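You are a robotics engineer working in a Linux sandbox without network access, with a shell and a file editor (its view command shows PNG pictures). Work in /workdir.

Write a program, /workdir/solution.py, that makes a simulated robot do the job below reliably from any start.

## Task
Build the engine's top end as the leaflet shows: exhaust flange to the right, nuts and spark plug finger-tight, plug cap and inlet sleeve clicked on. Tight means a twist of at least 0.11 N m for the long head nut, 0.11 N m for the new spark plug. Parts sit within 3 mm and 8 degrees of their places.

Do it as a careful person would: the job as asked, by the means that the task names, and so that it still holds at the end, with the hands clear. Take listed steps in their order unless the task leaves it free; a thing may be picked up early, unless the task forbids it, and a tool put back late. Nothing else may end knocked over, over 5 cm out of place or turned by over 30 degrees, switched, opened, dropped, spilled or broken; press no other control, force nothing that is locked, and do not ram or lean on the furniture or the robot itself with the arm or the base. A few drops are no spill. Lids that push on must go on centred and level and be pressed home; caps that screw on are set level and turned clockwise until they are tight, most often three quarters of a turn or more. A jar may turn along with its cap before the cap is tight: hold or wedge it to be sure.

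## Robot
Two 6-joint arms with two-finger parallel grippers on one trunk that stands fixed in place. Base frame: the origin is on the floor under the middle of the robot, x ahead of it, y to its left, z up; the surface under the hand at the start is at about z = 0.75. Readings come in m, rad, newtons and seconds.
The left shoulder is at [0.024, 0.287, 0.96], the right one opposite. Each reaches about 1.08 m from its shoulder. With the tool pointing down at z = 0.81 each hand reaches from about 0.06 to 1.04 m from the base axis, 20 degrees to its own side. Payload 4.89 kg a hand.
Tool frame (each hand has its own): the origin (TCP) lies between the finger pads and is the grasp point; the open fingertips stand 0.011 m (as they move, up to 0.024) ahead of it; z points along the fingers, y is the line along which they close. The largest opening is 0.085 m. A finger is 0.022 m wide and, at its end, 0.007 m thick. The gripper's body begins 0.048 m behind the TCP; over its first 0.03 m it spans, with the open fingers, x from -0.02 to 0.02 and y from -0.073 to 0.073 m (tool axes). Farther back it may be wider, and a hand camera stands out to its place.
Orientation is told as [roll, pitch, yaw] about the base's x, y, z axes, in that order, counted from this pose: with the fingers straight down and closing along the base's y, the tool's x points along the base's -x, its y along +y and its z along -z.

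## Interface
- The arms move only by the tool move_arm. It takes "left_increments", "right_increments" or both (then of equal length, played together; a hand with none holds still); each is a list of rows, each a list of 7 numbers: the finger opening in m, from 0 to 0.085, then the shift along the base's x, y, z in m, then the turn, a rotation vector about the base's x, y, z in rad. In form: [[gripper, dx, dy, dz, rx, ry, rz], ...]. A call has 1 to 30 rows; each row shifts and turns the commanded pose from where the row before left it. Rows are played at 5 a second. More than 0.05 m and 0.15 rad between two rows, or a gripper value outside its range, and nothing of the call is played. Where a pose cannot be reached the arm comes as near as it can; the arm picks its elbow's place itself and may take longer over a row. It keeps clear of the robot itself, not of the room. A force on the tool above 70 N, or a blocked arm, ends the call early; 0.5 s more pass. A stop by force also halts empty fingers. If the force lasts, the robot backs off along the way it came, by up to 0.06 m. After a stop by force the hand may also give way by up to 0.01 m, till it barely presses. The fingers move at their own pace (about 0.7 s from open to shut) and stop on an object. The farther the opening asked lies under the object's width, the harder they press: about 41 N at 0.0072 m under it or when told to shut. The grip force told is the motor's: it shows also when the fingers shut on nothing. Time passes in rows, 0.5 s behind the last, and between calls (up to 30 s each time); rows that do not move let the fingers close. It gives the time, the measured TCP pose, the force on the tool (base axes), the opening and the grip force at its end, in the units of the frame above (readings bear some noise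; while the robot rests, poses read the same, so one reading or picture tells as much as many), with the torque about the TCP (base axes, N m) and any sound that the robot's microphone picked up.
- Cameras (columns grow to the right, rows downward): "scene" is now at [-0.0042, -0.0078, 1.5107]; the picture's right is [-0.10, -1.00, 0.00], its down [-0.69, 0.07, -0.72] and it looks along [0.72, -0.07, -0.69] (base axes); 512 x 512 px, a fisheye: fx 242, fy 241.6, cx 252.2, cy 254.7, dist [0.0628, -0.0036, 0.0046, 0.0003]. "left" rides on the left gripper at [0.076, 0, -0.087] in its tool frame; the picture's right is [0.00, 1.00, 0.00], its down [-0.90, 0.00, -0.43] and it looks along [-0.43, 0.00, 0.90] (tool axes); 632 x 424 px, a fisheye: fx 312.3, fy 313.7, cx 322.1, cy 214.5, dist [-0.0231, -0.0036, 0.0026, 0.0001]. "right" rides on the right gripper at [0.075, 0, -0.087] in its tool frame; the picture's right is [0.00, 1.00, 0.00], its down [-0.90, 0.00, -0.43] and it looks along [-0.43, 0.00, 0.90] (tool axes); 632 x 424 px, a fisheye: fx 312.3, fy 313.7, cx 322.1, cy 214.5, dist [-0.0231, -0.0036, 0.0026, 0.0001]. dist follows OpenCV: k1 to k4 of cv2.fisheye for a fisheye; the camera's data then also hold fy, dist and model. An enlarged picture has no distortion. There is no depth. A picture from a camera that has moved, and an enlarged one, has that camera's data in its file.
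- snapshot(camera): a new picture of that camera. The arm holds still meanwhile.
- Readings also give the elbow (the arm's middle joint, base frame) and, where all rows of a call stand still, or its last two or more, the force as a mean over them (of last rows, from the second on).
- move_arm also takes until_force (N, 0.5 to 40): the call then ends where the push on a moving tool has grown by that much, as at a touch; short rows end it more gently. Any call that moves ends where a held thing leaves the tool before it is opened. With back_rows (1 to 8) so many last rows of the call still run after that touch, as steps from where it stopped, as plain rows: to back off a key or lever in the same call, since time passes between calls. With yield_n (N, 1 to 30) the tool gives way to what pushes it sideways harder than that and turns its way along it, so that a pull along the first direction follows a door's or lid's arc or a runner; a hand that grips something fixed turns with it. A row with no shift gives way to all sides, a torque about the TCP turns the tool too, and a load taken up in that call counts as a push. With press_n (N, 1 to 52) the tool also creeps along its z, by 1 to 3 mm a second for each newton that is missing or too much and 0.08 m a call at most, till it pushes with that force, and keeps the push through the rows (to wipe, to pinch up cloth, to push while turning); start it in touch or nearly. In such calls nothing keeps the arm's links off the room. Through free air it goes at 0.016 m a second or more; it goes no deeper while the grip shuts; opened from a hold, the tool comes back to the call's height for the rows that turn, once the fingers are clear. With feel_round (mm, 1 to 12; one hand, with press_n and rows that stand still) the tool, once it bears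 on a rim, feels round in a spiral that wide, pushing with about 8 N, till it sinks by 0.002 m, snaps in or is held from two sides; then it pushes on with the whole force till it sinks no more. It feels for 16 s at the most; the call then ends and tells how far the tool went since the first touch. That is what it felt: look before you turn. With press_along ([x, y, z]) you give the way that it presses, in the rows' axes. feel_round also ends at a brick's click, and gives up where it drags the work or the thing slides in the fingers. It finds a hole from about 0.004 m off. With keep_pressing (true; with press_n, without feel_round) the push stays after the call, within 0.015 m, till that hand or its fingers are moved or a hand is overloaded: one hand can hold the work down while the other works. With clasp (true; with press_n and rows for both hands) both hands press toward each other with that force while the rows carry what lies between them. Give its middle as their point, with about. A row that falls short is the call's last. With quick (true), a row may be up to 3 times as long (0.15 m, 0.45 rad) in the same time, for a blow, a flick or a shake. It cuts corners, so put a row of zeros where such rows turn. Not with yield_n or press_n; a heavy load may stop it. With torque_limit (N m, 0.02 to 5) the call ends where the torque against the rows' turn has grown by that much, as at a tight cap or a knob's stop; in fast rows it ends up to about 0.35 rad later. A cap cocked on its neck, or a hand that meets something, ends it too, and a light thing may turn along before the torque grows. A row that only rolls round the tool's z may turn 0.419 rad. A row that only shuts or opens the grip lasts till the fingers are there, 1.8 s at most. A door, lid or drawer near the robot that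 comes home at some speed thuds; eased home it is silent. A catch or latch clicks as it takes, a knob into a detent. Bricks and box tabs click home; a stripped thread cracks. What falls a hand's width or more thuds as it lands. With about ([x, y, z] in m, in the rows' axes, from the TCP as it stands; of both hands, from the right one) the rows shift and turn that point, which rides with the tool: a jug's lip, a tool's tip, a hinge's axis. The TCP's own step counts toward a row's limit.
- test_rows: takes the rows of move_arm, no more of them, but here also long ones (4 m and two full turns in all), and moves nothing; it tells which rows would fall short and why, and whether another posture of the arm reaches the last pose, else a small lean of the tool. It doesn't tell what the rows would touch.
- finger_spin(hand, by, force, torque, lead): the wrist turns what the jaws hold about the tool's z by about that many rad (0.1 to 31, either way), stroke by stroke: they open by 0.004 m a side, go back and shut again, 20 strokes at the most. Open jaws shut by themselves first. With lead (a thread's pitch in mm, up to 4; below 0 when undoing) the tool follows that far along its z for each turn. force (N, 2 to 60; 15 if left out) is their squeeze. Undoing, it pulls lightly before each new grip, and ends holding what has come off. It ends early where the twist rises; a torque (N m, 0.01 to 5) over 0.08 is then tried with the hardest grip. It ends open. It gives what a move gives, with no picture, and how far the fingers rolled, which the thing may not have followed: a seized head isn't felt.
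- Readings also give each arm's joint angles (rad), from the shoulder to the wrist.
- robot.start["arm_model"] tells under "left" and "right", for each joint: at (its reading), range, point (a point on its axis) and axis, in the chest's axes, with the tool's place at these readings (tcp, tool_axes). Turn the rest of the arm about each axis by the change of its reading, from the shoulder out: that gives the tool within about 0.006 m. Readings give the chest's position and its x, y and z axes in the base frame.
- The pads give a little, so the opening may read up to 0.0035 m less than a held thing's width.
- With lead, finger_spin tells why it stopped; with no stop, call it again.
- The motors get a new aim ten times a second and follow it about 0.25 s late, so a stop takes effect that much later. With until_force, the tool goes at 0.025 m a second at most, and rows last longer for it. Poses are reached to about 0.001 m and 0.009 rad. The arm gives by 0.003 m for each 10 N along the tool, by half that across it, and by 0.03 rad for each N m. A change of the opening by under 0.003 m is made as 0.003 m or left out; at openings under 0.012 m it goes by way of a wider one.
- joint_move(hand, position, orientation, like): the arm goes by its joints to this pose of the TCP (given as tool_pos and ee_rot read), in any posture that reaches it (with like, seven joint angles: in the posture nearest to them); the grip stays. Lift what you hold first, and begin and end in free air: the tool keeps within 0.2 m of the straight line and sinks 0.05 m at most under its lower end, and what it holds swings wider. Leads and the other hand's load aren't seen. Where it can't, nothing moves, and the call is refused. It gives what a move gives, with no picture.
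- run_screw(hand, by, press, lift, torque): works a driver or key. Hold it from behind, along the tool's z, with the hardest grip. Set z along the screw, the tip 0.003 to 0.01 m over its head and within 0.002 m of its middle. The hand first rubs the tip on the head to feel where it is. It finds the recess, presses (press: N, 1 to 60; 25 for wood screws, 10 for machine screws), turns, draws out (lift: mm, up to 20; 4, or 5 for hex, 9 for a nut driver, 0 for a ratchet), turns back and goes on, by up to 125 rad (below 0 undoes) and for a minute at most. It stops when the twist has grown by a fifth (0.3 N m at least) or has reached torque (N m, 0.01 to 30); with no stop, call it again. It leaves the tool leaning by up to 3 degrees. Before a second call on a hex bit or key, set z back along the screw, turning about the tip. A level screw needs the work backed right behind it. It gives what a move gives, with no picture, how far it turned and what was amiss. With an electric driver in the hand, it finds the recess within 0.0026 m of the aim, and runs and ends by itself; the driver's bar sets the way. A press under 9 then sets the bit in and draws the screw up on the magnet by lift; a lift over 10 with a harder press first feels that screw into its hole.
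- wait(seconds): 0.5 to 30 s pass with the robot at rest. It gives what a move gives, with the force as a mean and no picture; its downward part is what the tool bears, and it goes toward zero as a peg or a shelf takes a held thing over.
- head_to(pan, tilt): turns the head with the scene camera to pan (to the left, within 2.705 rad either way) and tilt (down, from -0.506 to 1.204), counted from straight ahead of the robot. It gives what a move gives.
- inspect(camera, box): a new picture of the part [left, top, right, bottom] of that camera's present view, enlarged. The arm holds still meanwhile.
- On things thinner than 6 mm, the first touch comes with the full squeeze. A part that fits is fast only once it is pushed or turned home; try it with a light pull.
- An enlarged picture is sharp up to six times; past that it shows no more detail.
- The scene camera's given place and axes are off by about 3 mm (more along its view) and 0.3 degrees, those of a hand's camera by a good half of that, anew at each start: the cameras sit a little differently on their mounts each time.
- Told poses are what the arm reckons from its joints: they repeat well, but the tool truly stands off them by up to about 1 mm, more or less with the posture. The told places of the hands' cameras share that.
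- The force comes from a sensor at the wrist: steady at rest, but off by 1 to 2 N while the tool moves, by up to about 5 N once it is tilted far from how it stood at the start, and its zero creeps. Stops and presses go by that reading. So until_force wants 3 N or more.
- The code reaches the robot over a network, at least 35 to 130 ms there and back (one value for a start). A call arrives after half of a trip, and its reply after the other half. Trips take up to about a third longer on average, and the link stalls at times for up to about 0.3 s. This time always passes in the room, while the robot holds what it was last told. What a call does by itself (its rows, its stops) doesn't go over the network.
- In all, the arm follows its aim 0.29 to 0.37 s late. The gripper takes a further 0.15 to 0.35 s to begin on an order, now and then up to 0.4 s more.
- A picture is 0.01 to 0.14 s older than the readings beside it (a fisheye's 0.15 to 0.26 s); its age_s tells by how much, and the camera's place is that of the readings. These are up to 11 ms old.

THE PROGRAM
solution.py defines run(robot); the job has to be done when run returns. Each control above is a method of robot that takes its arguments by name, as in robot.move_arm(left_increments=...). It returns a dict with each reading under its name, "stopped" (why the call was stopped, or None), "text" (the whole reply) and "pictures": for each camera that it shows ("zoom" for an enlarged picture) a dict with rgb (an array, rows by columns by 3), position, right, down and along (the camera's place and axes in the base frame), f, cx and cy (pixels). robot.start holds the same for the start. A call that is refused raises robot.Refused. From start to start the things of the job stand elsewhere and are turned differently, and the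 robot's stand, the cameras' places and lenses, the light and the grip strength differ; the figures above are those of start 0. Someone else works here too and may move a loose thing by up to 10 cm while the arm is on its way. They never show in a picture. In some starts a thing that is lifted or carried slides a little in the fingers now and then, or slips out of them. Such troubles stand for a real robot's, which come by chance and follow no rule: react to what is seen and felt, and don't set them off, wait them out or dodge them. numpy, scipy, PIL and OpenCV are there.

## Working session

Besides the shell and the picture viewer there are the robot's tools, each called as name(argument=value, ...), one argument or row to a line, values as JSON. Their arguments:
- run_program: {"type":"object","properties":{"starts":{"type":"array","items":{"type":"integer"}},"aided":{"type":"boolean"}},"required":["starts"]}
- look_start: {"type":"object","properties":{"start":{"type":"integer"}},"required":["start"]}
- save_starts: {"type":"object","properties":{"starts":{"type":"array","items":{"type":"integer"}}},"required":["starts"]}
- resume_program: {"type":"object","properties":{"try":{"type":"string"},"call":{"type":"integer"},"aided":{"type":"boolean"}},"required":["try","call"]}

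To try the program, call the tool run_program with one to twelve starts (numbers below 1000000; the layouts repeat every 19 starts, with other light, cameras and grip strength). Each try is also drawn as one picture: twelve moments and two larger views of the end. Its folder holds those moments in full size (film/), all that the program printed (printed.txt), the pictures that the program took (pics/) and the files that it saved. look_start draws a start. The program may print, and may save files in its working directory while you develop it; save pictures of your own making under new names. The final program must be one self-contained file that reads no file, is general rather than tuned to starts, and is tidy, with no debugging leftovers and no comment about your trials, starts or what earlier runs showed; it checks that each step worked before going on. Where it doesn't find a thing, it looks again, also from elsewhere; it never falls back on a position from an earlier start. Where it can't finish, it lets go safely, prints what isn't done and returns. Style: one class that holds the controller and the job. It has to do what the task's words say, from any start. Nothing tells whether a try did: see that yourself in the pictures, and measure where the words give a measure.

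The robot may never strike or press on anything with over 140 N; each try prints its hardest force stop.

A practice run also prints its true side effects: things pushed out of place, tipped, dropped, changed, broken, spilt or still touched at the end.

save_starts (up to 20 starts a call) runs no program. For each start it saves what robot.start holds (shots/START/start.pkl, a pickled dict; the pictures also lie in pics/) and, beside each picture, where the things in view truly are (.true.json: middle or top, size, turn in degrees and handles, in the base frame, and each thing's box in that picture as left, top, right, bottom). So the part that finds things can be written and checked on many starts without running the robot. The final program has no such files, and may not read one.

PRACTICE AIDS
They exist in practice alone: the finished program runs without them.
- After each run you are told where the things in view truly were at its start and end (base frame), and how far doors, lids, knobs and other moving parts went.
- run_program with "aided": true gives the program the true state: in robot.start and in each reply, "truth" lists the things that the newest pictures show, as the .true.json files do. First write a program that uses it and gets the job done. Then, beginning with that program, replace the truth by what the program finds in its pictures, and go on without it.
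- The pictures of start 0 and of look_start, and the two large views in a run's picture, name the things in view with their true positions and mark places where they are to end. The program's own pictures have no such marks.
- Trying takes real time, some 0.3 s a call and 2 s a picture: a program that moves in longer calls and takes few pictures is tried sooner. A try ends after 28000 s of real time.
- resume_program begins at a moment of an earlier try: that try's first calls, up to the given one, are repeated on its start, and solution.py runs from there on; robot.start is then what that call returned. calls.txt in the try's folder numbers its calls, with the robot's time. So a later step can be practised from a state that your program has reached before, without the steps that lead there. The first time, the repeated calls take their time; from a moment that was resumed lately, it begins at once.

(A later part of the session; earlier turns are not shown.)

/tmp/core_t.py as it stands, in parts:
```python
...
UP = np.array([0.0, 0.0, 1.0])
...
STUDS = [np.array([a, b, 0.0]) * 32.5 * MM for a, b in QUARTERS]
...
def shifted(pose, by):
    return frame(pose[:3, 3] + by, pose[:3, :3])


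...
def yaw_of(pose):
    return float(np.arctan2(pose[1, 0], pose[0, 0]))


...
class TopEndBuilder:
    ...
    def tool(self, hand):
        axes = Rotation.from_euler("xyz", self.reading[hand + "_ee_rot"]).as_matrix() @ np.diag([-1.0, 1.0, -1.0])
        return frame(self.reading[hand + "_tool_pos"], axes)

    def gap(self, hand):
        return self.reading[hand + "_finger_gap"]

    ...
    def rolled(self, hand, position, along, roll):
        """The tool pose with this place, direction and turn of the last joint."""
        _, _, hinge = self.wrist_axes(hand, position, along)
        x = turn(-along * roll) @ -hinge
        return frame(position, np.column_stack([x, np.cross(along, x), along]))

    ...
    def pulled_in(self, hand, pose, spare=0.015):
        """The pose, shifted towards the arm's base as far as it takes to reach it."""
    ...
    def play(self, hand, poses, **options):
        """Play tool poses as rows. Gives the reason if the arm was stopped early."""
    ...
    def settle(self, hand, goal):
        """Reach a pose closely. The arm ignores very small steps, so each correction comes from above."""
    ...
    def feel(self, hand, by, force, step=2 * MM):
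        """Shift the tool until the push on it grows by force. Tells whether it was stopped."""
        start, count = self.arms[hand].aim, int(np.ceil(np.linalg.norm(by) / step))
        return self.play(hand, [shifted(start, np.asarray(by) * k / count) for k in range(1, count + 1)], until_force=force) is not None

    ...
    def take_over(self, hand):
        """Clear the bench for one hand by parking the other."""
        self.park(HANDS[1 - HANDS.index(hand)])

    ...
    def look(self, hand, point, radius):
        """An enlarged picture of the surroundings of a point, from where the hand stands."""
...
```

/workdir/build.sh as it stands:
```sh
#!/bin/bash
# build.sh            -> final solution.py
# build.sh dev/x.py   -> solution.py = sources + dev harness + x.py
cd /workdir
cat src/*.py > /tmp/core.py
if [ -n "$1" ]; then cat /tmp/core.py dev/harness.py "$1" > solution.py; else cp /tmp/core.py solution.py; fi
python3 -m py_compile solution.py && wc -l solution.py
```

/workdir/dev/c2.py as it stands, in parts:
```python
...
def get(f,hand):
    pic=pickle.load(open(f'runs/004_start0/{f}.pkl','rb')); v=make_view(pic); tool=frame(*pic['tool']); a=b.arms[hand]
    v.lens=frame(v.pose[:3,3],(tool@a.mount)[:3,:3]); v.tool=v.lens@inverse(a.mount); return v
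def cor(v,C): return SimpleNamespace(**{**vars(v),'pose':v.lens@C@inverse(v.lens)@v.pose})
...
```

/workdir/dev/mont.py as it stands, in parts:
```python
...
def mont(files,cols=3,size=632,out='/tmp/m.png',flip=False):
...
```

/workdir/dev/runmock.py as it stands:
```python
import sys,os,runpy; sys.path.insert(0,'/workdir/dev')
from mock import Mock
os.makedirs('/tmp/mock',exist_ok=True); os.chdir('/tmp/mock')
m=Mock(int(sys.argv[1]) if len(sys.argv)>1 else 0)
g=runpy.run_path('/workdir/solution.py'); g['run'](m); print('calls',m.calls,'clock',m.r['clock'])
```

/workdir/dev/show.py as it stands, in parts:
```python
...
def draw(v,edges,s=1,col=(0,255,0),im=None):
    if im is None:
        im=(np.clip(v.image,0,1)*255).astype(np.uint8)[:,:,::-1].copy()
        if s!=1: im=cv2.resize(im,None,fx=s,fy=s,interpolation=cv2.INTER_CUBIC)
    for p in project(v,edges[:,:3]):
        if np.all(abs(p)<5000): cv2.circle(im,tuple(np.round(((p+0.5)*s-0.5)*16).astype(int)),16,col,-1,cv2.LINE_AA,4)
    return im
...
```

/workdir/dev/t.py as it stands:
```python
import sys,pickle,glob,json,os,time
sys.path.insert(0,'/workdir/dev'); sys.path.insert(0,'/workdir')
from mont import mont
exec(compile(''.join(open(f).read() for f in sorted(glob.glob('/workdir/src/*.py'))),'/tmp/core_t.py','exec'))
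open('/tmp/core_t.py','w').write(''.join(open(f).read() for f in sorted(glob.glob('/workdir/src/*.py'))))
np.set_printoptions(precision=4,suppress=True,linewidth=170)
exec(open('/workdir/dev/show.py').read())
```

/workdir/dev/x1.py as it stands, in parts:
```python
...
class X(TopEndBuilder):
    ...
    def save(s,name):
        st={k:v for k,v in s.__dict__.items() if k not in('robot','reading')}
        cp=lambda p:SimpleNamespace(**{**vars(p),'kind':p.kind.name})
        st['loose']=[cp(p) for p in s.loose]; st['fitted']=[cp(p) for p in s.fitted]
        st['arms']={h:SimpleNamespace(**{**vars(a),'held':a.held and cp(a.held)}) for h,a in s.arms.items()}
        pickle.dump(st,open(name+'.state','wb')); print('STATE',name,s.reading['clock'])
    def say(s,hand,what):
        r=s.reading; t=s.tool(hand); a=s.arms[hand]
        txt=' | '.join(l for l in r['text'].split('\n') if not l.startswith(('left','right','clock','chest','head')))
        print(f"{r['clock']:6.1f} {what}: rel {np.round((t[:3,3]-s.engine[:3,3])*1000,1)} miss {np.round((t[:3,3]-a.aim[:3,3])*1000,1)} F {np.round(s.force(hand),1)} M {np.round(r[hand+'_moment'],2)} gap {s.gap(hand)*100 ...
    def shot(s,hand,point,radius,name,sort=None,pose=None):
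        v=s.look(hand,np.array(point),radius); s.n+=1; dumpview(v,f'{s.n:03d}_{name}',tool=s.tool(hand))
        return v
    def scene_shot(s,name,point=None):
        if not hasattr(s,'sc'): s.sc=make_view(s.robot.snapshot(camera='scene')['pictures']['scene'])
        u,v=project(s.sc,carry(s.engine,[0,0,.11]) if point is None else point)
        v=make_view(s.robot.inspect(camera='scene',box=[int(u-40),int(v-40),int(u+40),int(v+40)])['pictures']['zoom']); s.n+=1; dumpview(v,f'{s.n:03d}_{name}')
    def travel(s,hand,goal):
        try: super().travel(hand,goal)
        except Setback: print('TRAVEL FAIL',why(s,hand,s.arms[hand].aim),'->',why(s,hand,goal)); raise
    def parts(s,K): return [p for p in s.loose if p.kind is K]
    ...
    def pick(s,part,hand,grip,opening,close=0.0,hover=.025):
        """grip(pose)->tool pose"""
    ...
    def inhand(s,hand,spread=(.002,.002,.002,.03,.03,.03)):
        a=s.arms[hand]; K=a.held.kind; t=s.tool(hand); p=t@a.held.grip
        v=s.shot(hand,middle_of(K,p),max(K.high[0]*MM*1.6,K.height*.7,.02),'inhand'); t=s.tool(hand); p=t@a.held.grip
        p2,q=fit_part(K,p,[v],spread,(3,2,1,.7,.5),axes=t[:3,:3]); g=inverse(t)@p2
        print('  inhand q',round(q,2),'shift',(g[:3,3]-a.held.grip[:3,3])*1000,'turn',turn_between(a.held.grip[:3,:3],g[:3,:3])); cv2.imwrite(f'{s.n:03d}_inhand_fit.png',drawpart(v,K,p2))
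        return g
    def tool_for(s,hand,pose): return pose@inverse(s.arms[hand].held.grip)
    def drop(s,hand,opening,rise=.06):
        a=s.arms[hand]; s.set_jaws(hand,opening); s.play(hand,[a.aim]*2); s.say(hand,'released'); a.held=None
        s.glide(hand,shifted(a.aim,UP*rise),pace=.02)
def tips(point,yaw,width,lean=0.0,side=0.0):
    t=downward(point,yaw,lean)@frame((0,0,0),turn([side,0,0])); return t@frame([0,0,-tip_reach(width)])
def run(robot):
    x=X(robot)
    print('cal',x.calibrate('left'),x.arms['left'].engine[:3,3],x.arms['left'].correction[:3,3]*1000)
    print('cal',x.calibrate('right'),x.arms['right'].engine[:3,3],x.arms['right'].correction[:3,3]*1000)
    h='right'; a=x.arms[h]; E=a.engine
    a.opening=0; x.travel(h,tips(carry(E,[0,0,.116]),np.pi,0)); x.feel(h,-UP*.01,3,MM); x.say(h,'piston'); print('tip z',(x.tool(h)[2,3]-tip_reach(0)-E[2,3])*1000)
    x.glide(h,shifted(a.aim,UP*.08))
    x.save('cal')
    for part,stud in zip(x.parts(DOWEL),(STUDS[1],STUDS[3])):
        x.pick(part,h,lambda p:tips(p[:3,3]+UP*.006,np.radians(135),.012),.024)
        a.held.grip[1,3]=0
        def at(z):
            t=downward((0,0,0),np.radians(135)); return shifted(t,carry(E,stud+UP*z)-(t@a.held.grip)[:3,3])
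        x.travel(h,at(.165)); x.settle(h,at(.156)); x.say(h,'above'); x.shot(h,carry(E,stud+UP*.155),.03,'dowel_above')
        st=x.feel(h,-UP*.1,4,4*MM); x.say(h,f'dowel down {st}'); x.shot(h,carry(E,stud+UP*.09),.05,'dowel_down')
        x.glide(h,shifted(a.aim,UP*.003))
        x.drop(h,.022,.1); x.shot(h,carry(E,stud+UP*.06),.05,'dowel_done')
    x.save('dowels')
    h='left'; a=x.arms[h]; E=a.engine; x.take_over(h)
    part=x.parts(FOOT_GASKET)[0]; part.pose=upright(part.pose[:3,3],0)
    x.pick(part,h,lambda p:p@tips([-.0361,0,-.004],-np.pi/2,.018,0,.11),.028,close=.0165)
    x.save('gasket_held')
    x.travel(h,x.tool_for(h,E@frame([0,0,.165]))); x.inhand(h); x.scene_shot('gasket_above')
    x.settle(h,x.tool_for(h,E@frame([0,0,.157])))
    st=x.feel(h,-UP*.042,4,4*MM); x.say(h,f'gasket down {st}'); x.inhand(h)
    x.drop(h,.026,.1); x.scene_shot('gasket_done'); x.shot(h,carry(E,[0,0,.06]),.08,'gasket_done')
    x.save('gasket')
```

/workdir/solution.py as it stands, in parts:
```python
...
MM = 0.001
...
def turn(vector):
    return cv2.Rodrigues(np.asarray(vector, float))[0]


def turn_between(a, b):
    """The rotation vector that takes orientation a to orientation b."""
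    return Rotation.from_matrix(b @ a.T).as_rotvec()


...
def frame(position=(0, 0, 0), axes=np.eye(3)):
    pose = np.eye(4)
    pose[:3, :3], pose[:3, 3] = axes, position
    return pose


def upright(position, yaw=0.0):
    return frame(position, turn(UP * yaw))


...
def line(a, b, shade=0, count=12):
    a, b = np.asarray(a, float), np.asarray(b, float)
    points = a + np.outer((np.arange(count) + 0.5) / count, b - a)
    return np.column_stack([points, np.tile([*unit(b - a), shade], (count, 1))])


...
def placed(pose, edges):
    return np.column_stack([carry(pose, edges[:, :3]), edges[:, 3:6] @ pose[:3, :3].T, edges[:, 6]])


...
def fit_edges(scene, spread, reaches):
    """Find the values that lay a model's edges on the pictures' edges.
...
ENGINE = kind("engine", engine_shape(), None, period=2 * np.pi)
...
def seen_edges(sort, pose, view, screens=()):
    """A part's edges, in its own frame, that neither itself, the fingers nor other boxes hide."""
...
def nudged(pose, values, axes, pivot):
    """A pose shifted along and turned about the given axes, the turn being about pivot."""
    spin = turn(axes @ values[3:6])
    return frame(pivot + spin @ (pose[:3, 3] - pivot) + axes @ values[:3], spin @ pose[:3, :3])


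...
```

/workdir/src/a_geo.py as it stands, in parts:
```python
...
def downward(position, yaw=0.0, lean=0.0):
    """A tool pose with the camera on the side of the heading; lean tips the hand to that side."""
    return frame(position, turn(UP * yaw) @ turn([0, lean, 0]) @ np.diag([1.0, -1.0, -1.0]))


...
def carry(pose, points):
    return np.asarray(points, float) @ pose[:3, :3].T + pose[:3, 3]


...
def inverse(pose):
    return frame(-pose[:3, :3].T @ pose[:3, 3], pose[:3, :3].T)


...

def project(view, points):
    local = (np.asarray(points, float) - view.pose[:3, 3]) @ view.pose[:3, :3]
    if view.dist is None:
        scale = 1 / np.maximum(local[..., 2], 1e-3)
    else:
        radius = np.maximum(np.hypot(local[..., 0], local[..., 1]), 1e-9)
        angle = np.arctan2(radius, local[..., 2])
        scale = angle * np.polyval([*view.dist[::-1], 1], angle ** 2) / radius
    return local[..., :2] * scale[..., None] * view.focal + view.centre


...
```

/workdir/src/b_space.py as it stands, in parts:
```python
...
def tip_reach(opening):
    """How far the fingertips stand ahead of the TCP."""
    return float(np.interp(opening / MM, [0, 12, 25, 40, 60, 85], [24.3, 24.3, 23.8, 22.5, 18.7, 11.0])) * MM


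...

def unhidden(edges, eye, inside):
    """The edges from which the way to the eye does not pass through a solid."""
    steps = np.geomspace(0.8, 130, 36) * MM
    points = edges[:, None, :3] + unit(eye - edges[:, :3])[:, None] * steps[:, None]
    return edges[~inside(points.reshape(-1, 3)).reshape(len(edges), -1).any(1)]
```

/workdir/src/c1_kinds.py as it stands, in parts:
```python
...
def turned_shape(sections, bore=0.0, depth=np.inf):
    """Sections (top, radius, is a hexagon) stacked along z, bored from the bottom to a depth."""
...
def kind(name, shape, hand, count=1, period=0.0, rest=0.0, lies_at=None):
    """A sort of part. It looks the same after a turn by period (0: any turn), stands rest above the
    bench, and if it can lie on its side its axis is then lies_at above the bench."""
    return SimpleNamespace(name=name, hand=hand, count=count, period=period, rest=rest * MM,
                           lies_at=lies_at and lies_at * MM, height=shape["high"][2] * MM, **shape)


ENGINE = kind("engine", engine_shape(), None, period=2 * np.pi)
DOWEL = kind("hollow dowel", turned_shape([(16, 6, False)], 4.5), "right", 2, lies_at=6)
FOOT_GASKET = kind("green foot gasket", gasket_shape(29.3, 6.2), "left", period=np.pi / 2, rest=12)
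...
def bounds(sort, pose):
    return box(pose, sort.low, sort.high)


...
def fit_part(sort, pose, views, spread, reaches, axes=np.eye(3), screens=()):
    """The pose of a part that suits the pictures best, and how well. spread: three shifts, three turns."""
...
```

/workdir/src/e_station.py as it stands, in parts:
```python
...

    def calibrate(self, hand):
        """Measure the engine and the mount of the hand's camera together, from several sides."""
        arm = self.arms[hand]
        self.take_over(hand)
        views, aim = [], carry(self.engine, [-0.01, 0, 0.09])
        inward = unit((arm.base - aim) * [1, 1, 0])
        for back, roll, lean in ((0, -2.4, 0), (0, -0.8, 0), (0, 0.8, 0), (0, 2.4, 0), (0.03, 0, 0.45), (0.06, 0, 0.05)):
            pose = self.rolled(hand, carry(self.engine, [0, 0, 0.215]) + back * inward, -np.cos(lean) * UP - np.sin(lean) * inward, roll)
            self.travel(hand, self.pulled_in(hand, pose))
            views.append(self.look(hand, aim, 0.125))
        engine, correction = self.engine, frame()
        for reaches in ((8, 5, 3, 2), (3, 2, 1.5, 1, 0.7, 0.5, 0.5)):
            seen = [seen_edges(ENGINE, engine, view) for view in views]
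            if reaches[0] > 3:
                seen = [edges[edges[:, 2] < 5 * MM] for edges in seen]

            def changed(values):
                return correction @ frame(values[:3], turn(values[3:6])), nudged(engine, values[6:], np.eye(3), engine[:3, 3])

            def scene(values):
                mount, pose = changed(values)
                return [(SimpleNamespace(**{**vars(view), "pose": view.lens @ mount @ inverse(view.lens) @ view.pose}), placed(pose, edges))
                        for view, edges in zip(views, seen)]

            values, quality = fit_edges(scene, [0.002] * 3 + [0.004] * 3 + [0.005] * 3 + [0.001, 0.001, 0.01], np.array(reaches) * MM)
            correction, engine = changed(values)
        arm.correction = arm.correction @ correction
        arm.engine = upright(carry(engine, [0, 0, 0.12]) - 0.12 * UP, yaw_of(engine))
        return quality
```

View /tmp/m.png

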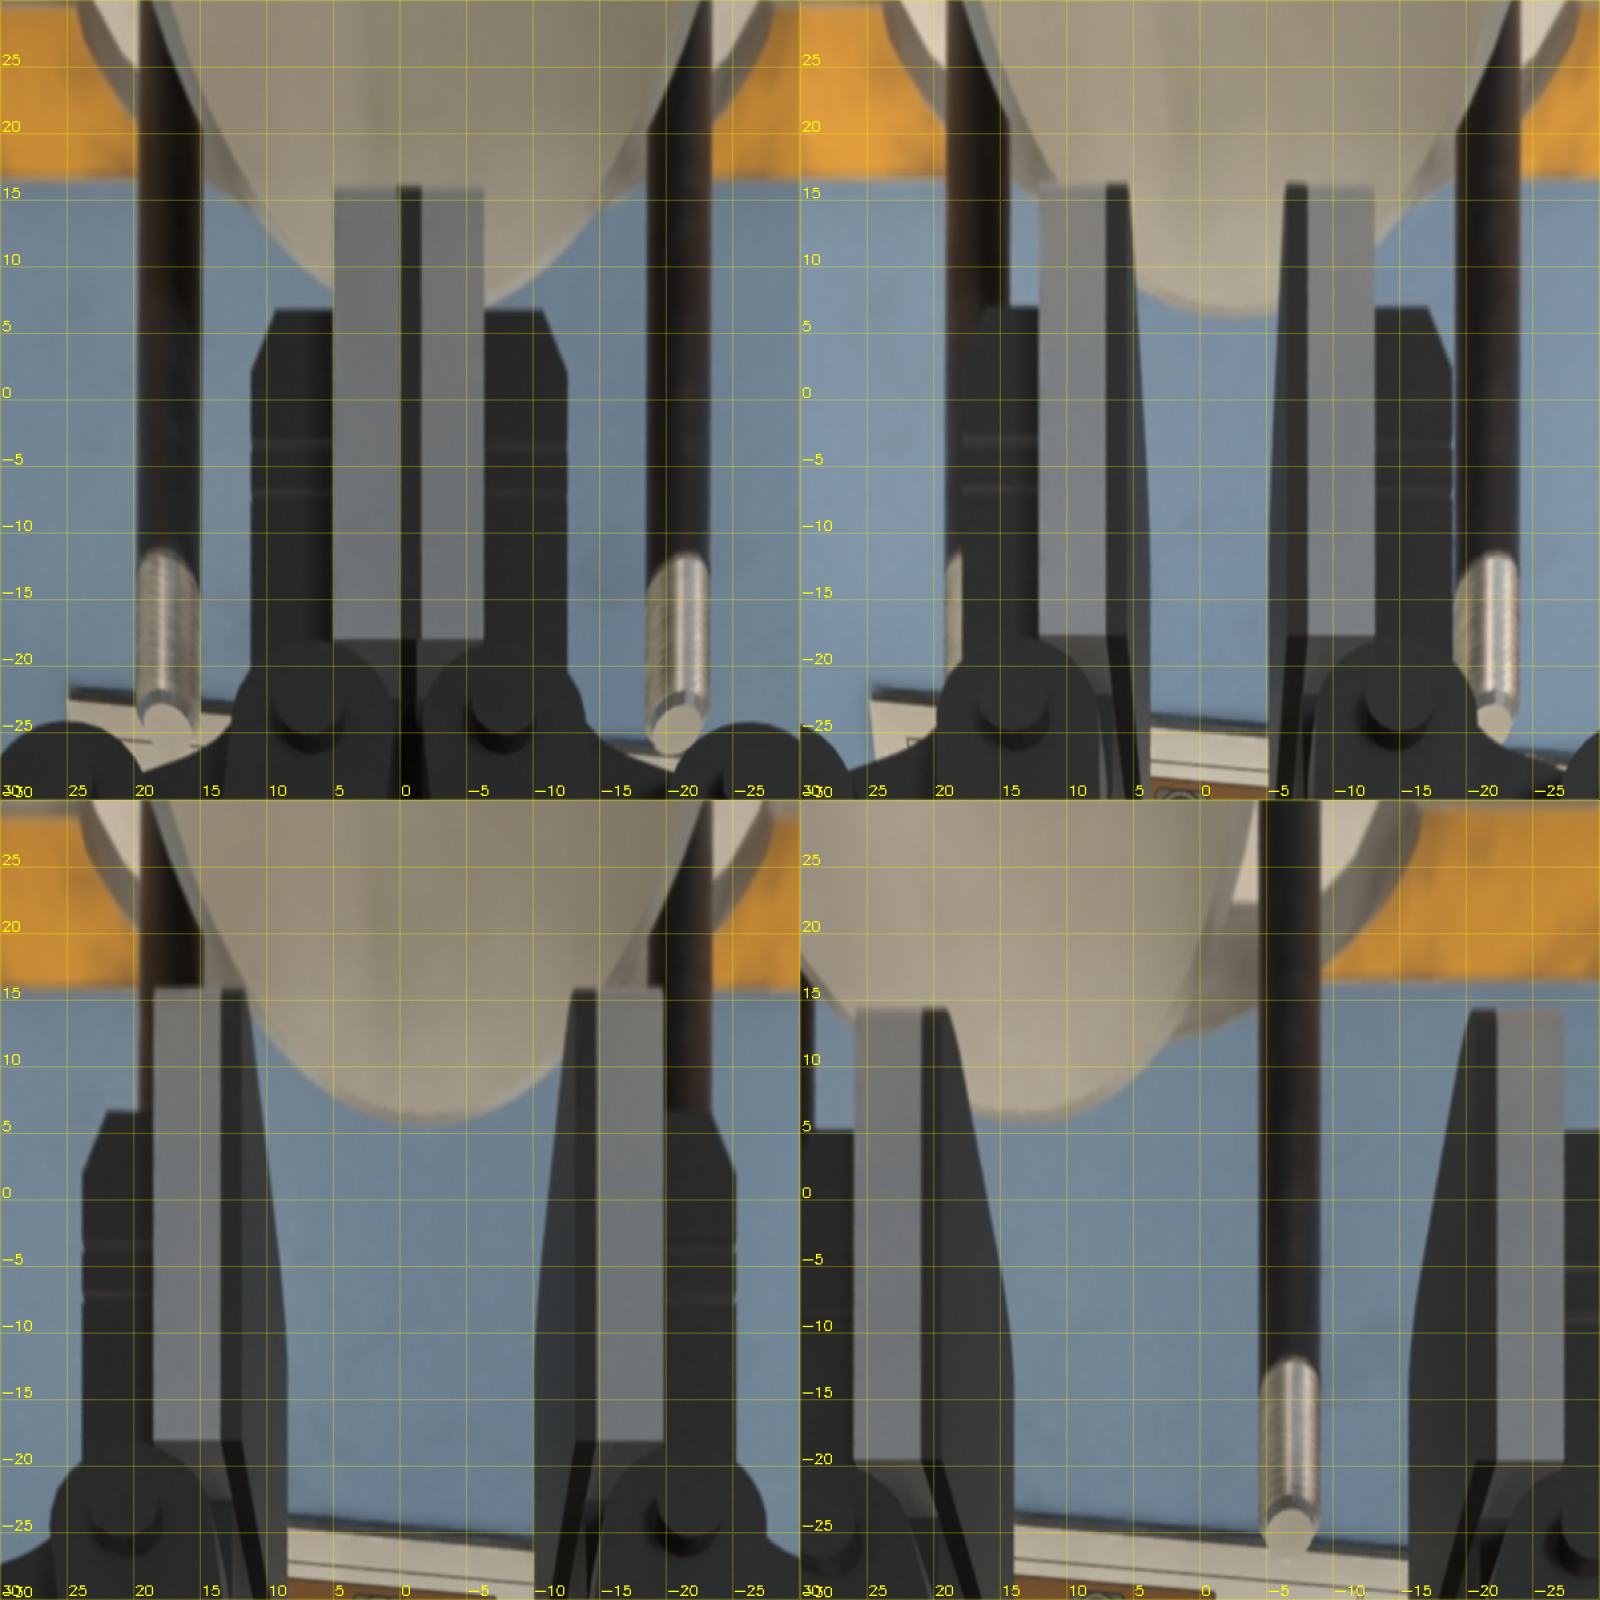

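```bash
cd /workdir && python3 - <<'E'
p='/workdir/src/b_space.py'; s=open(p).read()
s=s.replace('''def unhidden(''','''def finger_edges(opening):
    """The borders of the grey strip that each finger shows the camera, in the tool frame."""
    half, tip = opening / 2 / MM, tip_reach(opening) / MM
    found = []
    for side in (-1, 1):
        inner, outer = side * (half + 1.4), side * (half + 6.5)
        found += [line([11, inner, tip - 36], [11, inner, tip - 6], count=40),
                  line([11, outer, tip - 36], [11, outer, tip - 16], count=40),
                  line([11, inner + side, tip - 37.4], [11, outer - side, tip - 37.4], count=60)]
    return np.vstack(found) * [MM, MM, MM, 1, 1, 1, 1]


def unhidden(''')
open(p,'w').write(s)
E
cd dev && cat > c3.py <<'E'
from c2 import *
def cal2(views,fv,gap):
    engine=upright([.7745,-.0693,.75]); C=frame()
    for reaches in ((8,5,3,2),(2,1.5,1,.7,.5,.5)):
        seen=[seen_edges(ENGINE,engine,v) for v in views]
        if reaches[0]>3: seen=[e[e[:,2]<.005] for e in seen]
        ch=lambda x:(C@frame(x[:3],turn(x[3:6])),nudged(engine,x[6:],np.eye(3),engine[:3,3]))
        def scene(x):
            m,p=ch(x); return [(cor(v,m),placed(p,e)) for v,e in zip(views,seen)]+[(cor(fv,m),placed(fv.tool,finger_edges(gap)))]*(reaches[0]<3)
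        x,q=fit_edges(scene,[.002]*3+[.004]*3+[.005,.005,.005,.001,.001,.01],np.array(reaches)*MM); sc=scene(x); C,engine=ch(x)
    print(round(q,3),C[:3,3]*1000,turn_between(np.eye(3),C[:3,:3])*1000,engine[:3,3],turn_between(np.eye(3),engine[:3,:3])*1000); return draw(*sc[-1])
V=[get(f'e{k}','right') for k in range(11)]
ims=[cal2(V,get(f'f{g}','right'),g*MM) for g in (12,25,40,60)]
cal2(V[:4],get(f'f40','right'),40*MM)
cal2(V[4:],get(f'f40','right'),40*MM)
mont(ims,2,632)
E
python3 c3.py; grep -v "^$" ../runs/004_start0/printed.txt | head -20; grep -n "f{\|'f" ../runs/004_start0/solution.py
```

```text
0.676 [0.6423 1.0436 2.3948] [1.2084 5.5215 0.9061] [ 0.7743 -0.0691  0.7508] [ 0.6096  0.3002 -2.4964]
0.678 [0.7437 1.0822 2.3013] [1.1951 5.2281 0.6269] [ 0.7743 -0.0691  0.7509] [ 0.5499  0.2642 -2.391 ]
0.679 [0.731  1.0016 2.3724] [1.0235 5.2647 0.6062] [ 0.7743 -0.0691  0.7508] [ 0.6088  0.2938 -2.3504]
0.694 [0.7644 1.1398 2.1454] [1.1511 5.0231 1.0157] [ 0.7743 -0.0691  0.751 ] [ 0.5928  0.1917 -2.8564]
0.844 [0.4626 1.1341 2.7639] [1.6974 5.0979 1.5175] [ 0.7745 -0.0691  0.7505] [ 0.2287  0.6011 -3.2958]
0.665 [0.7598 1.0079 2.2829] [ 1.2243  6.1566 -0.492 ] [ 0.7744 -0.0691  0.7508] [ 0.5068  0.2254 -1.3323]
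   err [-0.06  0.24  0.43] [ 0.  0. -2.] [-0.1, -0.1, -0.5]
   err [-0.06  0.54  0.43] [0. 0. 0.] [-0.1, -0.1, -0.3]
   err [-0.06  0.54 -0.67] [0. 0. 0.] [0.1, -0.2, -0.4]
   err [-0.14 -0.87 -0.27] [0. 0. 1.] [0.2, -0.1, -0.6]
   err [ 0.06  0.33 -0.27] [0. 0. 2.] [0.3, 0.2, -0.2]
   err [-0.04  0.23  0.83] [0. 0. 2.] [0.2, 0.3, -0.3]
   err [-0.21  0.14 -0.07] [ 0.  0. -6.] [0.2, 0.2, 0.0]
   err [ 0.69  0.04 -0.17] [0. 0. 2.] [0.5, -0.1, -0.2]
   err [-0.31 -0.06 -0.27] [0. 0. 2.] [0.2, 0.0, -0.3]
   err [-0.26 -0.2   0.43] [-1.3  1.5 -2. ] [0.5, 0.3, -0.8]
   err [-0.26 -0.3   0.53] [0. 0. 0.] [0.6, 0.3, -0.6]
   err [ 0.64 -0.   -0.57] [0. 0. 0.] [0.4, -0.4, -0.5]
STOP stopped in row 8 (right hand): the force on the tool changed by as much as was asked; the commanded pose now lies on the row's line, as far along as the tool got
0.0 0.0 [0.775, -0.0708, 0.8841] [0.4, 0.4, 0.7]
STOP stopped in row 8 (right hand): the force on the tool changed by as much as was asked; the commanded pose now lies on the row's line, as far along as the tool got
0.012 0.012 [0.7751, -0.0718, 0.8843] [0.0, 0.4, 0.6]
STOP stopped in row 10 (right hand): the force on the tool changed by as much as was asked; the commanded pose now lies on the row's line, as far along as the tool got
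0.025 0.0248 [0.7749, -0.0709, 0.8838] [0.6, 0.3, 0.7]
STOP stopped in row 11 (right hand): the force on the tool changed by as much as was asked; the commanded pose now lies on the row's line, as far along as the tool got
0.04 0.04 [0.7748, -0.047, 0.8825] [0.4, -0.6, 0.3]
26:        x.zoom('right',x.pose('right')[0]+[0,0,-0.012],110,f'f{int(g*1000)}')
```

View /tmp/m.png

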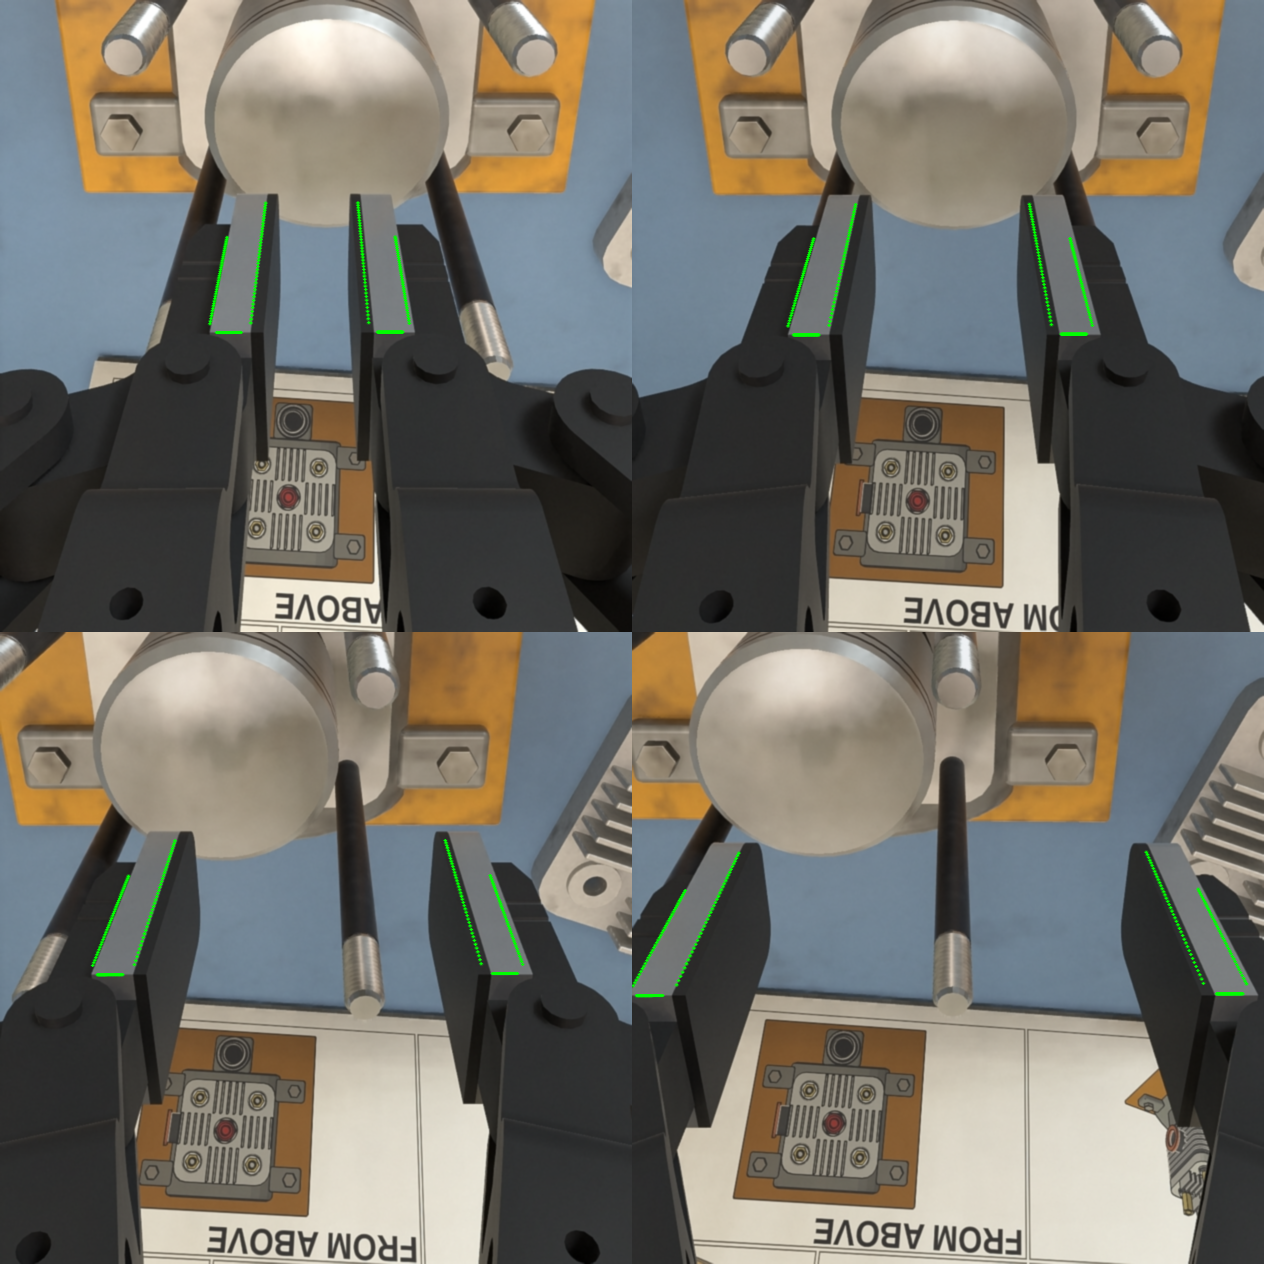

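```bash
cd /workdir/dev && cat > c3.py <<'E'
from c2 import *
def cal2(views,fvs,sig=.0003):
    engine=upright([.7745,-.0693,.75]); C=frame(); n=len(views)
    for reaches in ((8,5,3,2),(2,1.5,1,.7,.5,.5)):
        seen=[seen_edges(ENGINE,engine,v) for v in views]
        if reaches[0]>3: seen=[e[e[:,2]<.005] for e in seen]
        ch=lambda x:(C@frame(x[:3],turn(x[3:6])),nudged(engine,x[6:],np.eye(3),engine[:3,3]))
        def scene(x):
            m,p=ch(x); return [(cor(v,m),placed(shifted(p,d),e)) for v,e,d in zip(views,seen,x[12:].reshape(-1,3))]+[(cor(fv,m),placed(fv.tool,finger_edges(gap))) for fv,gap in fvs]*(reaches[0]<3)
        x,q=fit_edges(scene,[.002]*3+[.004]*3+[.005,.005,.005,.001,.001,.01]+[sig]*3*n,np.array(reaches)*MM); sc=scene(x); C,engine=ch(x)
    print(round(q,3),C[:3,3]*1000,turn_between(np.eye(3),C[:3,:3])*1000,engine[:3,3],turn_between(np.eye(3),engine[:3,:3])*1000)
    return x[12:].reshape(-1,3)*1000
V=[get(f'e{k}','right') for k in range(11)]
F={g:(get(f'f{g}','right'),g*MM) for g in (12,25,40,60)}
for g in F: d=cal2(V,[F[g]])
d=cal2(V,list(F.values()),.001)
for v,x in zip(V,d): print(v.tool[:3,3],round(yaw_of(v.tool),2),v.tool[:3,2].round(2),x.round(2))
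cal2(V[:4],[F[40]])
cal2(V[4:],[F[40]])
E
python3 c3.py
```

```text
0.85 [0.4809 1.1106 2.4944] [ 1.8179  6.0127 -0.4159] [ 0.7743 -0.0692  0.7507] [ 0.4219  0.5243 -1.1687]
0.85 [0.478  1.1344 2.3833] [ 1.7871  6.0537 -0.4988] [ 0.7743 -0.0692  0.7508] [ 0.4259  0.5202 -1.0762]
0.85 [0.4906 1.049  2.4861] [ 1.7607  6.1031 -0.665 ] [ 0.7743 -0.0692  0.7507] [ 0.4147  0.5226 -0.9073]
0.85 [0.5455 1.1519 2.2973] [ 1.785   6.2262 -1.12  ] [ 0.7743 -0.0692  0.7509] [ 0.3711  0.5421 -0.4537]
0.888 [0.0891 1.3628 3.2866] [ 1.9428  6.2878 -1.3939] [ 0.7745 -0.0693  0.7501] [ 0.3425  0.595  -0.1527]
[ 0.8089 -0.0724  0.9769] -3.14 [ 0.  0. -1.] [ 0.4  -0.06  0.01]
[ 0.7992 -0.0471  0.9754] -2.34 [-0.  0. -1.] [0.48 0.14 0.02]
[ 0.7755 -0.0365  0.9764] -1.57 [-0.  0. -1.] [0.3  0.68 0.04]
[ 0.7517 -0.0449  0.9769] -0.84 [-0. -0. -1.] [0.04 0.69 0.04]
[ 0.8023 -0.037   0.9667] -2.12 [-0.13 -0.17 -0.98] [0.25 0.34 0.26]
[ 0.8022 -0.0402  0.9654] -2.17 [-0.14 -0.16 -0.98] [ 0.73  0.14 -0.19]
[ 0.7971 -0.0959  0.9762] 2.34 [ 0.  0. -1.] [-0.68 -0.66 -0.13]
[ 0.7725 -0.1052  0.9761] 1.57 [ 0.  0. -1.] [-0.87 -0.14 -0.2 ]
[ 0.7498 -0.0956  0.9764] 0.84 [-0.  0. -1.] [-0.92  0.29 -0.28]
[ 0.779  -0.0848  0.9825] 1.95 [ 0.09 -0.23 -0.97] [-0.49 -0.96  0.07]
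[ 0.7766 -0.0724  0.9836] -3.14 [ 0.39 -0.   -0.92] [ 0.78 -0.47  0.29]
0.897 [0.1528 1.3199 3.2978] [ 2.2549  5.5859 -0.11  ] [ 0.7748 -0.069   0.7501] [ 0.0213  0.6114 -1.4309]
0.835 [0.3934 1.0231 2.3675] [ 1.8345  6.5393 -0.834 ] [ 0.7742 -0.0691  0.7507] [ 0.553   0.3243 -0.7571]
```

```bash
cd /workdir
python3 - <<'E'
p='/workdir/src/e_station.py'; s=open(p).read()
a=s.index('    def calibrate')
s=s[:a]+'''    def calibrate(self, hand):
        """Measure the engine and the mount of the hand's camera together.

        Views of the engine at several turns of the wrist give the camera's tilt, and a view of
        the fingers gives its place.
        """
        arm = self.arms[hand]
        self.take_over(hand)
        arm.opening = 0.055
        views, aim = [], carry(self.engine, [-0.01, 0, 0.09])
        for roll in (-2.1, 0, 2.1):
            self.travel(hand, self.pulled_in(hand, self.rolled(hand, carry(self.engine, [0, 0, 0.225]), -UP, roll)))
            views.append(self.look(hand, aim, 0.125))
        fingers = self.look(hand, self.tool(hand)[:3, 3], 0.048)
        strips = placed(fingers.tool, finger_edges(self.gap(hand)))
        engine, correction = self.engine, frame()
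        for reaches in ((8, 5, 3, 2), (2, 1.5, 1, 0.7, 0.5, 0.5)):
            rough = reaches[0] > 3
            seen = [seen_edges(ENGINE, engine, view) for view in views]
            seen = [edges[edges[:, 2] < 5 * MM] if rough else edges for edges in seen]

            def changed(values):
                return correction @ frame(values[:3], turn(values[3:6])), nudged(engine, values[6:12], np.eye(3), engine[:3, 3])

            def scene(values):
                mount, pose = changed(values)
                pairs = [(view, placed(shifted(pose, offset), edges))
                         for view, edges, offset in zip(views, seen, values[12:].reshape(-1, 3))]
                return [(remounted(view, mount), edges) for view, edges in pairs + [(fingers, strips)] * (not rough)]

            spread = [0.002] * 3 + [0.005] * 3 + [0.005] * 3 + [0.001, 0.001, 0.01] + [1e-6 if rough else 0.001] * 3 * len(views)
            values, quality = fit_edges(scene, spread, np.array(reaches) * MM)
            correction, engine = changed(values)
        arm.correction = arm.correction @ correction
        arm.engine = upright(carry(engine, [0, 0, 0.12]) - 0.12 * UP, yaw_of(engine))
        return quality
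'''
open(p,'w').write(s)
p='/workdir/src/a_geo.py'; s=open(p).read()
s=s.replace('''def project(view''','''def remounted(view, change):
    """The view as it would be with the lens shifted and turned on its mount."""
    return SimpleNamespace(**{**vars(view), "pose": view.lens @ change @ inverse(view.lens) @ view.pose})


def project(view''')
open(p,'w').write(s)
p='/workdir/src/c1_kinds.py'; s=open(p).read()
s=s.replace("turned_shape([(16, 6, False)], 4.5), \"right\", 2, lies_at=6)","turned_shape([(16, 5.75, False)], 4.5), \"right\", 2, lies_at=5.75)")
open(p,'w').write(s)
s=open('/workdir/dev/x1.py').read(); a=s.index('def run(robot)')
s=s[:a]
s=s.replace("    def tool_for(","""    def target(s,hand,point,radius=.07,screens=()):
        a=s.arms[hand]; v=s.shot(hand,point,radius,'target')
        scr=[bounds(p.kind,p.pose) for p in s.fitted if p.kind.high[0]>40]+([bounds(a.held.kind,v.tool@a.held.grip)] if a.held and a.held.kind.height>.002 else [])
        E,q=fit_part(ENGINE,a.engine,[v],[.001,.001,.0003,0,0,.002],(2,1.5,1,.7,.5,.4),screens=scr)
        cv2.imwrite(f'{s.n:03d}_target_fit.png',draw(v,placed(E,seen_edges(ENGINE,E,v,scr)))); print('  target q',round(q,2),(E[:3,3]-a.engine[:3,3])*1000,round(yaw_of(E),4)); return E
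    def spiral(s,hand,n=8,w=3,rows=3,**k):
        a=s.arms[hand]; s.play(hand,[a.aim]*rows,press_n=n,feel_round=w,**k); s.say(hand,'spiral')
    def tool_for(""")
open('/workdir/dev/xbase.py','w').write(s)
open('/workdir/dev/x2.py','w').write(s+'''
def run(robot):
    x=X(robot)
    print('cal',x.calibrate('left'),x.arms['left'].engine[:3,3],x.arms['left'].correction[:3,3]*1000)
    print('cal',x.calibrate('right'),x.arms['right'].engine[:3,3],x.arms['right'].correction[:3,3]*1000)
    h='right'; a=x.arms[h]
    x.save('cal')
    for part,stud,off in zip(x.parts(DOWEL),(STUDS[1],STUDS[3]),([.001,.001,0],[-.0025,0,0])):
        x.pick(part,h,lambda p:tips(p[:3,3]+UP*.006,np.radians(135),.012),.024)
        a.held.grip=x.inhand(h,(.001,.001,.0005,0,.03,0)); E=a.engine
        def at(z):
            t=downward((0,0,0),np.radians(135)); return shifted(t,carry(E,stud+UP*z+off)-(t@a.held.grip)[:3,3])
        x.travel(h,at(.175)); E=x.target(h,carry(E,[0,0,.13])); x.settle(h,at(.155)); x.say(h,'above')
        x.spiral(h); x.shot(h,carry(E,stud+UP*.12),.05,'dowel_spiral')
        st=x.feel(h,at(.075)[:3,3]*UP-a.aim[:3,3]*UP,4,4*MM); x.say(h,f'dowel down {st}')
        x.drop(h,.022,.1)
    x.save('dowels')
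    h='left'; a=x.arms[h]; E=a.engine; x.take_over(h)
    part=x.parts(FOOT_GASKET)[0]; part.pose=upright(part.pose[:3,3],0)
    x.pick(part,h,lambda p:p@tips([-.0361,0,-.004],-np.pi/2,.018,0,.11),.028,close=.0)
    a.held.grip=x.inhand(h,(.002,.002,.003,.1,.1,.03))
    x.travel(h,x.tool_for(h,E@frame([0,0,.165]))); a.held.grip=x.inhand(h); E=x.target(h,carry(E,[0,0,.13]))
    x.settle(h,x.tool_for(h,E@frame([0,0,.157])))
    st=x.feel(h,-UP*.040,4,4*MM); x.say(h,f'gasket down {st}'); x.inhand(h)
    x.drop(h,.026,.1); x.scene_shot('gasket_done')
    x.save('gasket')
''')
E
./build.sh dev/x2.py && python3 dev/runmock.py 2>&1 | tail -3
```

```text
886 solution.py
 138.5 released: rel [-38.7   0.  136.9] miss [0. 0. 0.] F [0. 0. 0.] M [0. 0. 0.] gap 26.0 grip 0.2 
STATE gasket 140.79999999999998
calls 52 clock 140.79999999999998
```

run_program(
  starts=[0],
)

```text
start 0: the program ran to its end; ended at 199 s after 97 calls; force stops 0; side effects: none; picture: runs/010_start0/film.png
truly, at the start (base frame, m): green foot gasket middle [0.805, 0.265, 0.763], turned -90.0 degrees; cylinder barrel middle [0.687, 0.119, 0.785], turned -142.0 degrees; copper head gasket middle [0.682, 0.265, 0.763], turned -90.0 degrees; cylinder head middle [0.855, 0.105, 0.765], turned 160.0 degrees; hollow dowel middle [0.664, -0.312, 0.758], turned -89.0 degrees; hollow dowel middle [0.685, -0.345, 0.758], turned 71.0 degrees; head washer middle [0.743, -0.218, 0.763], turned -90.0 degrees; head washer middle [0.651, -0.218, 0.763], turned -90.0 degrees; head washer middle [0.697, -0.218, 0.763], turned -90.0 degrees; head washer middle [0.789, -0.218, 0.763], turned -90.0 degrees; long head nut middle [0.622, -0.158, 0.756], turned 84.0 degrees; long head nut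 middle [0.646, -0.271, 0.756], turned 130.0 degrees; long head nut middle [0.85, -0.34, 0.756], turned 0.0 degrees; long head nut middle [0.819, -0.275, 0.756], turned 53.0 degrees; new spark plug middle [0.683, -0.541, 0.76], turned -117.0 degrees; red plug cap middle [0.788, -0.367, 0.76], turned -49.0 degrees
truly, at the end (base frame, m): green foot gasket middle [0.775, -0.071, 0.799], turned -90.0 degrees; cylinder barrel middle [0.687, 0.119, 0.785], turned -142.0 degrees; copper head gasket middle [0.682, 0.265, 0.763], turned -90.0 degrees; cylinder head middle [0.855, 0.105, 0.765], turned 160.0 degrees; hollow dowel middle [0.743, -0.038, 0.817], turned -87.0 degrees; hollow dowel middle [0.808, -0.103, 0.806], turned 76.0 degrees; head washer middle [0.743, -0.218, 0.763], turned -90.0 degrees; head washer middle [0.651, -0.218, 0.763], turned -90.0 degrees; head washer middle [0.697, -0.218, 0.763], turned -90.0 degrees; head washer middle [0.789, -0.218, 0.763], turned -90.0 degrees; long head nut middle [0.622, -0.158, 0.756], turned 84.0 degrees; long head nut middle [0.646, -0.271, 0.756], turned 130.0 degrees; long head nut middle [0.85, -0.34, 0.756], turned 0.0 degrees; long head nut middle [0.819, -0.275, 0.756], turned 53.0 degrees; new spark plug middle [0.683, -0.541, 0.76], turned -117.0 degrees; red plug cap middle [0.788, -0.367, 0.76], turned -49.0 degrees
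 -0.3451  0.749 ]
 106.3 hover: rel [ -89.5 -275.6   41.9] miss [-0.1  0.2  0.6] F [-0.3 -0.6  0.1] M [ 0.09 -0.04  0.01] gap 24.4 grip 0.1 
 108.8 down False: rel [ -89.2 -275.5   29.4] miss [0.2 0.3 0.1] F [0.2 0.5 0.2] M [-0.06  0.03  0.02] gap 24.4 grip 0.1 
 110.6 closed: rel [ -89.3 -275.5   29.4] miss [0.1 0.3 0.1] F [0.1 0.3 0.1] M [-0.03  0.02  0.02] gap 11.6 grip 40.7 
 112.5 lifted: rel [ -89.7 -275.4   69.4] miss [-0.3  0.4  0.1] F [ 0.2  0.4 -0.2] M [-0.05  0.01  0.01] gap 11.6 grip 40.9 
  inhand q 0.86 shift [-1.0079 -0.1826  1.6079] turn [ 0.0002 -0.0001 -0.    ]
  inhand q 0.52 shift [ 0.3166 -0.2176  0.0984] turn [-0.      0.0001  0.    ]
  target q 0.75 [-0.084  -0.9539 -0.0802] 0.0006
 123.3 above: rel [ 29.5 -33.3 185.7] miss [-0.8 -0.2 -0. ] F [0.  0.  0.4] M [-0.01  0.    0.01] gap 11.6 grip 40.6 
 136.1 spiral: rel [ 32.7 -33.4 106.1] miss [0. 0. 0.] F [0.  0.5 0. ] M [-0.08  0.    0.03] gap 11.6 grip 40.9 the right tool went since the first touch: [0.0031, -0.0004, -0.0767]
 137.2 dowel down False: rel [ 32.9 -33.6 104.9] miss [ 0.2 -0.2 -0.8] F [-0.3 -0.2  0.2] M [ 0.04 -0.03  0.02] gap 11.6 grip 40.5 
 140.1 released: rel [ 32.9 -33.6 104.9] miss [ 0.2 -0.2 -0.8] F [-0.1 -0.1 -0.3] M [ 0.04 -0.03  0.02] gap 22.4 grip 0.1 
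STATE dowels 142.6
green foot gasket q 0.45 [0.805  0.2653 0.7622]
green foot gasket q2 0.54 [0.8051 0.2656 0.76  ]
 170.2 hover: rel [ -8.2 334.7  42.7] miss [-0.1 -0.3  0.8] F [ 0.1 -0.2  0.1] M [0.05 0.01 0.01] gap 28.4 grip 0.0 
 172.7 down False: rel [ -7.9 334.7  30.4] miss [ 0.2 -0.3  0.5] F [-0.3 -0.8  0.6] M [ 0.13 -0.04  0.02] gap 28.4 grip 0.2 
 174.6 closed: rel [ -7.9 334.7  30.4] miss [ 0.2 -0.3  0.5] F [-0.2 -0.7  0.8] M [ 0.11 -0.03  0.01] gap 17.6 grip 40.2 
 176.6 lifted: rel [ -8.3 334.6  70.4] miss [-0.2 -0.4  0.5] F [ 0.1 -0.6  0. ] M [ 0.09  0.01 -0.01] gap 17.6 grip 40.0 
  inhand q 0.86 shift [0.275  1.4048 0.2176] turn [ 0.0013 -0.002  -0.0026]
  inhand q 0.84 shift [0.2804 1.4007 0.2014] turn [ 0.0012 -0.0022 -0.0028]
  inhand q 0.86 shift [ 0.2646  0.0379 -0.1574] turn [0.0007 0.0011 0.0002]
  target q 0.29 [-0.2071 -0.3406  0.0323] -0.0026
 192.8 gasket down False: rel [-37.1  -0.6 135.7] miss [ 0.5 -0.6  0.2] F [ 0.  -0.6  0.8] M [0.1  0.01 0.01] gap 17.6 grip 40.4 
  inhand q 0.74 shift [-0.2139  0.1475  0.4304] turn [-0.0015  0.0022 -0.0002]
 195.9 released: rel [-37.1  -0.6 135.8] miss [ 0.5 -0.6  0.3] F [-0.1 -0.9  1.1] M [ 0.14 -0.01  0.01] gap 25.6 grip 0.0 
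STATE gasket 198.5
```

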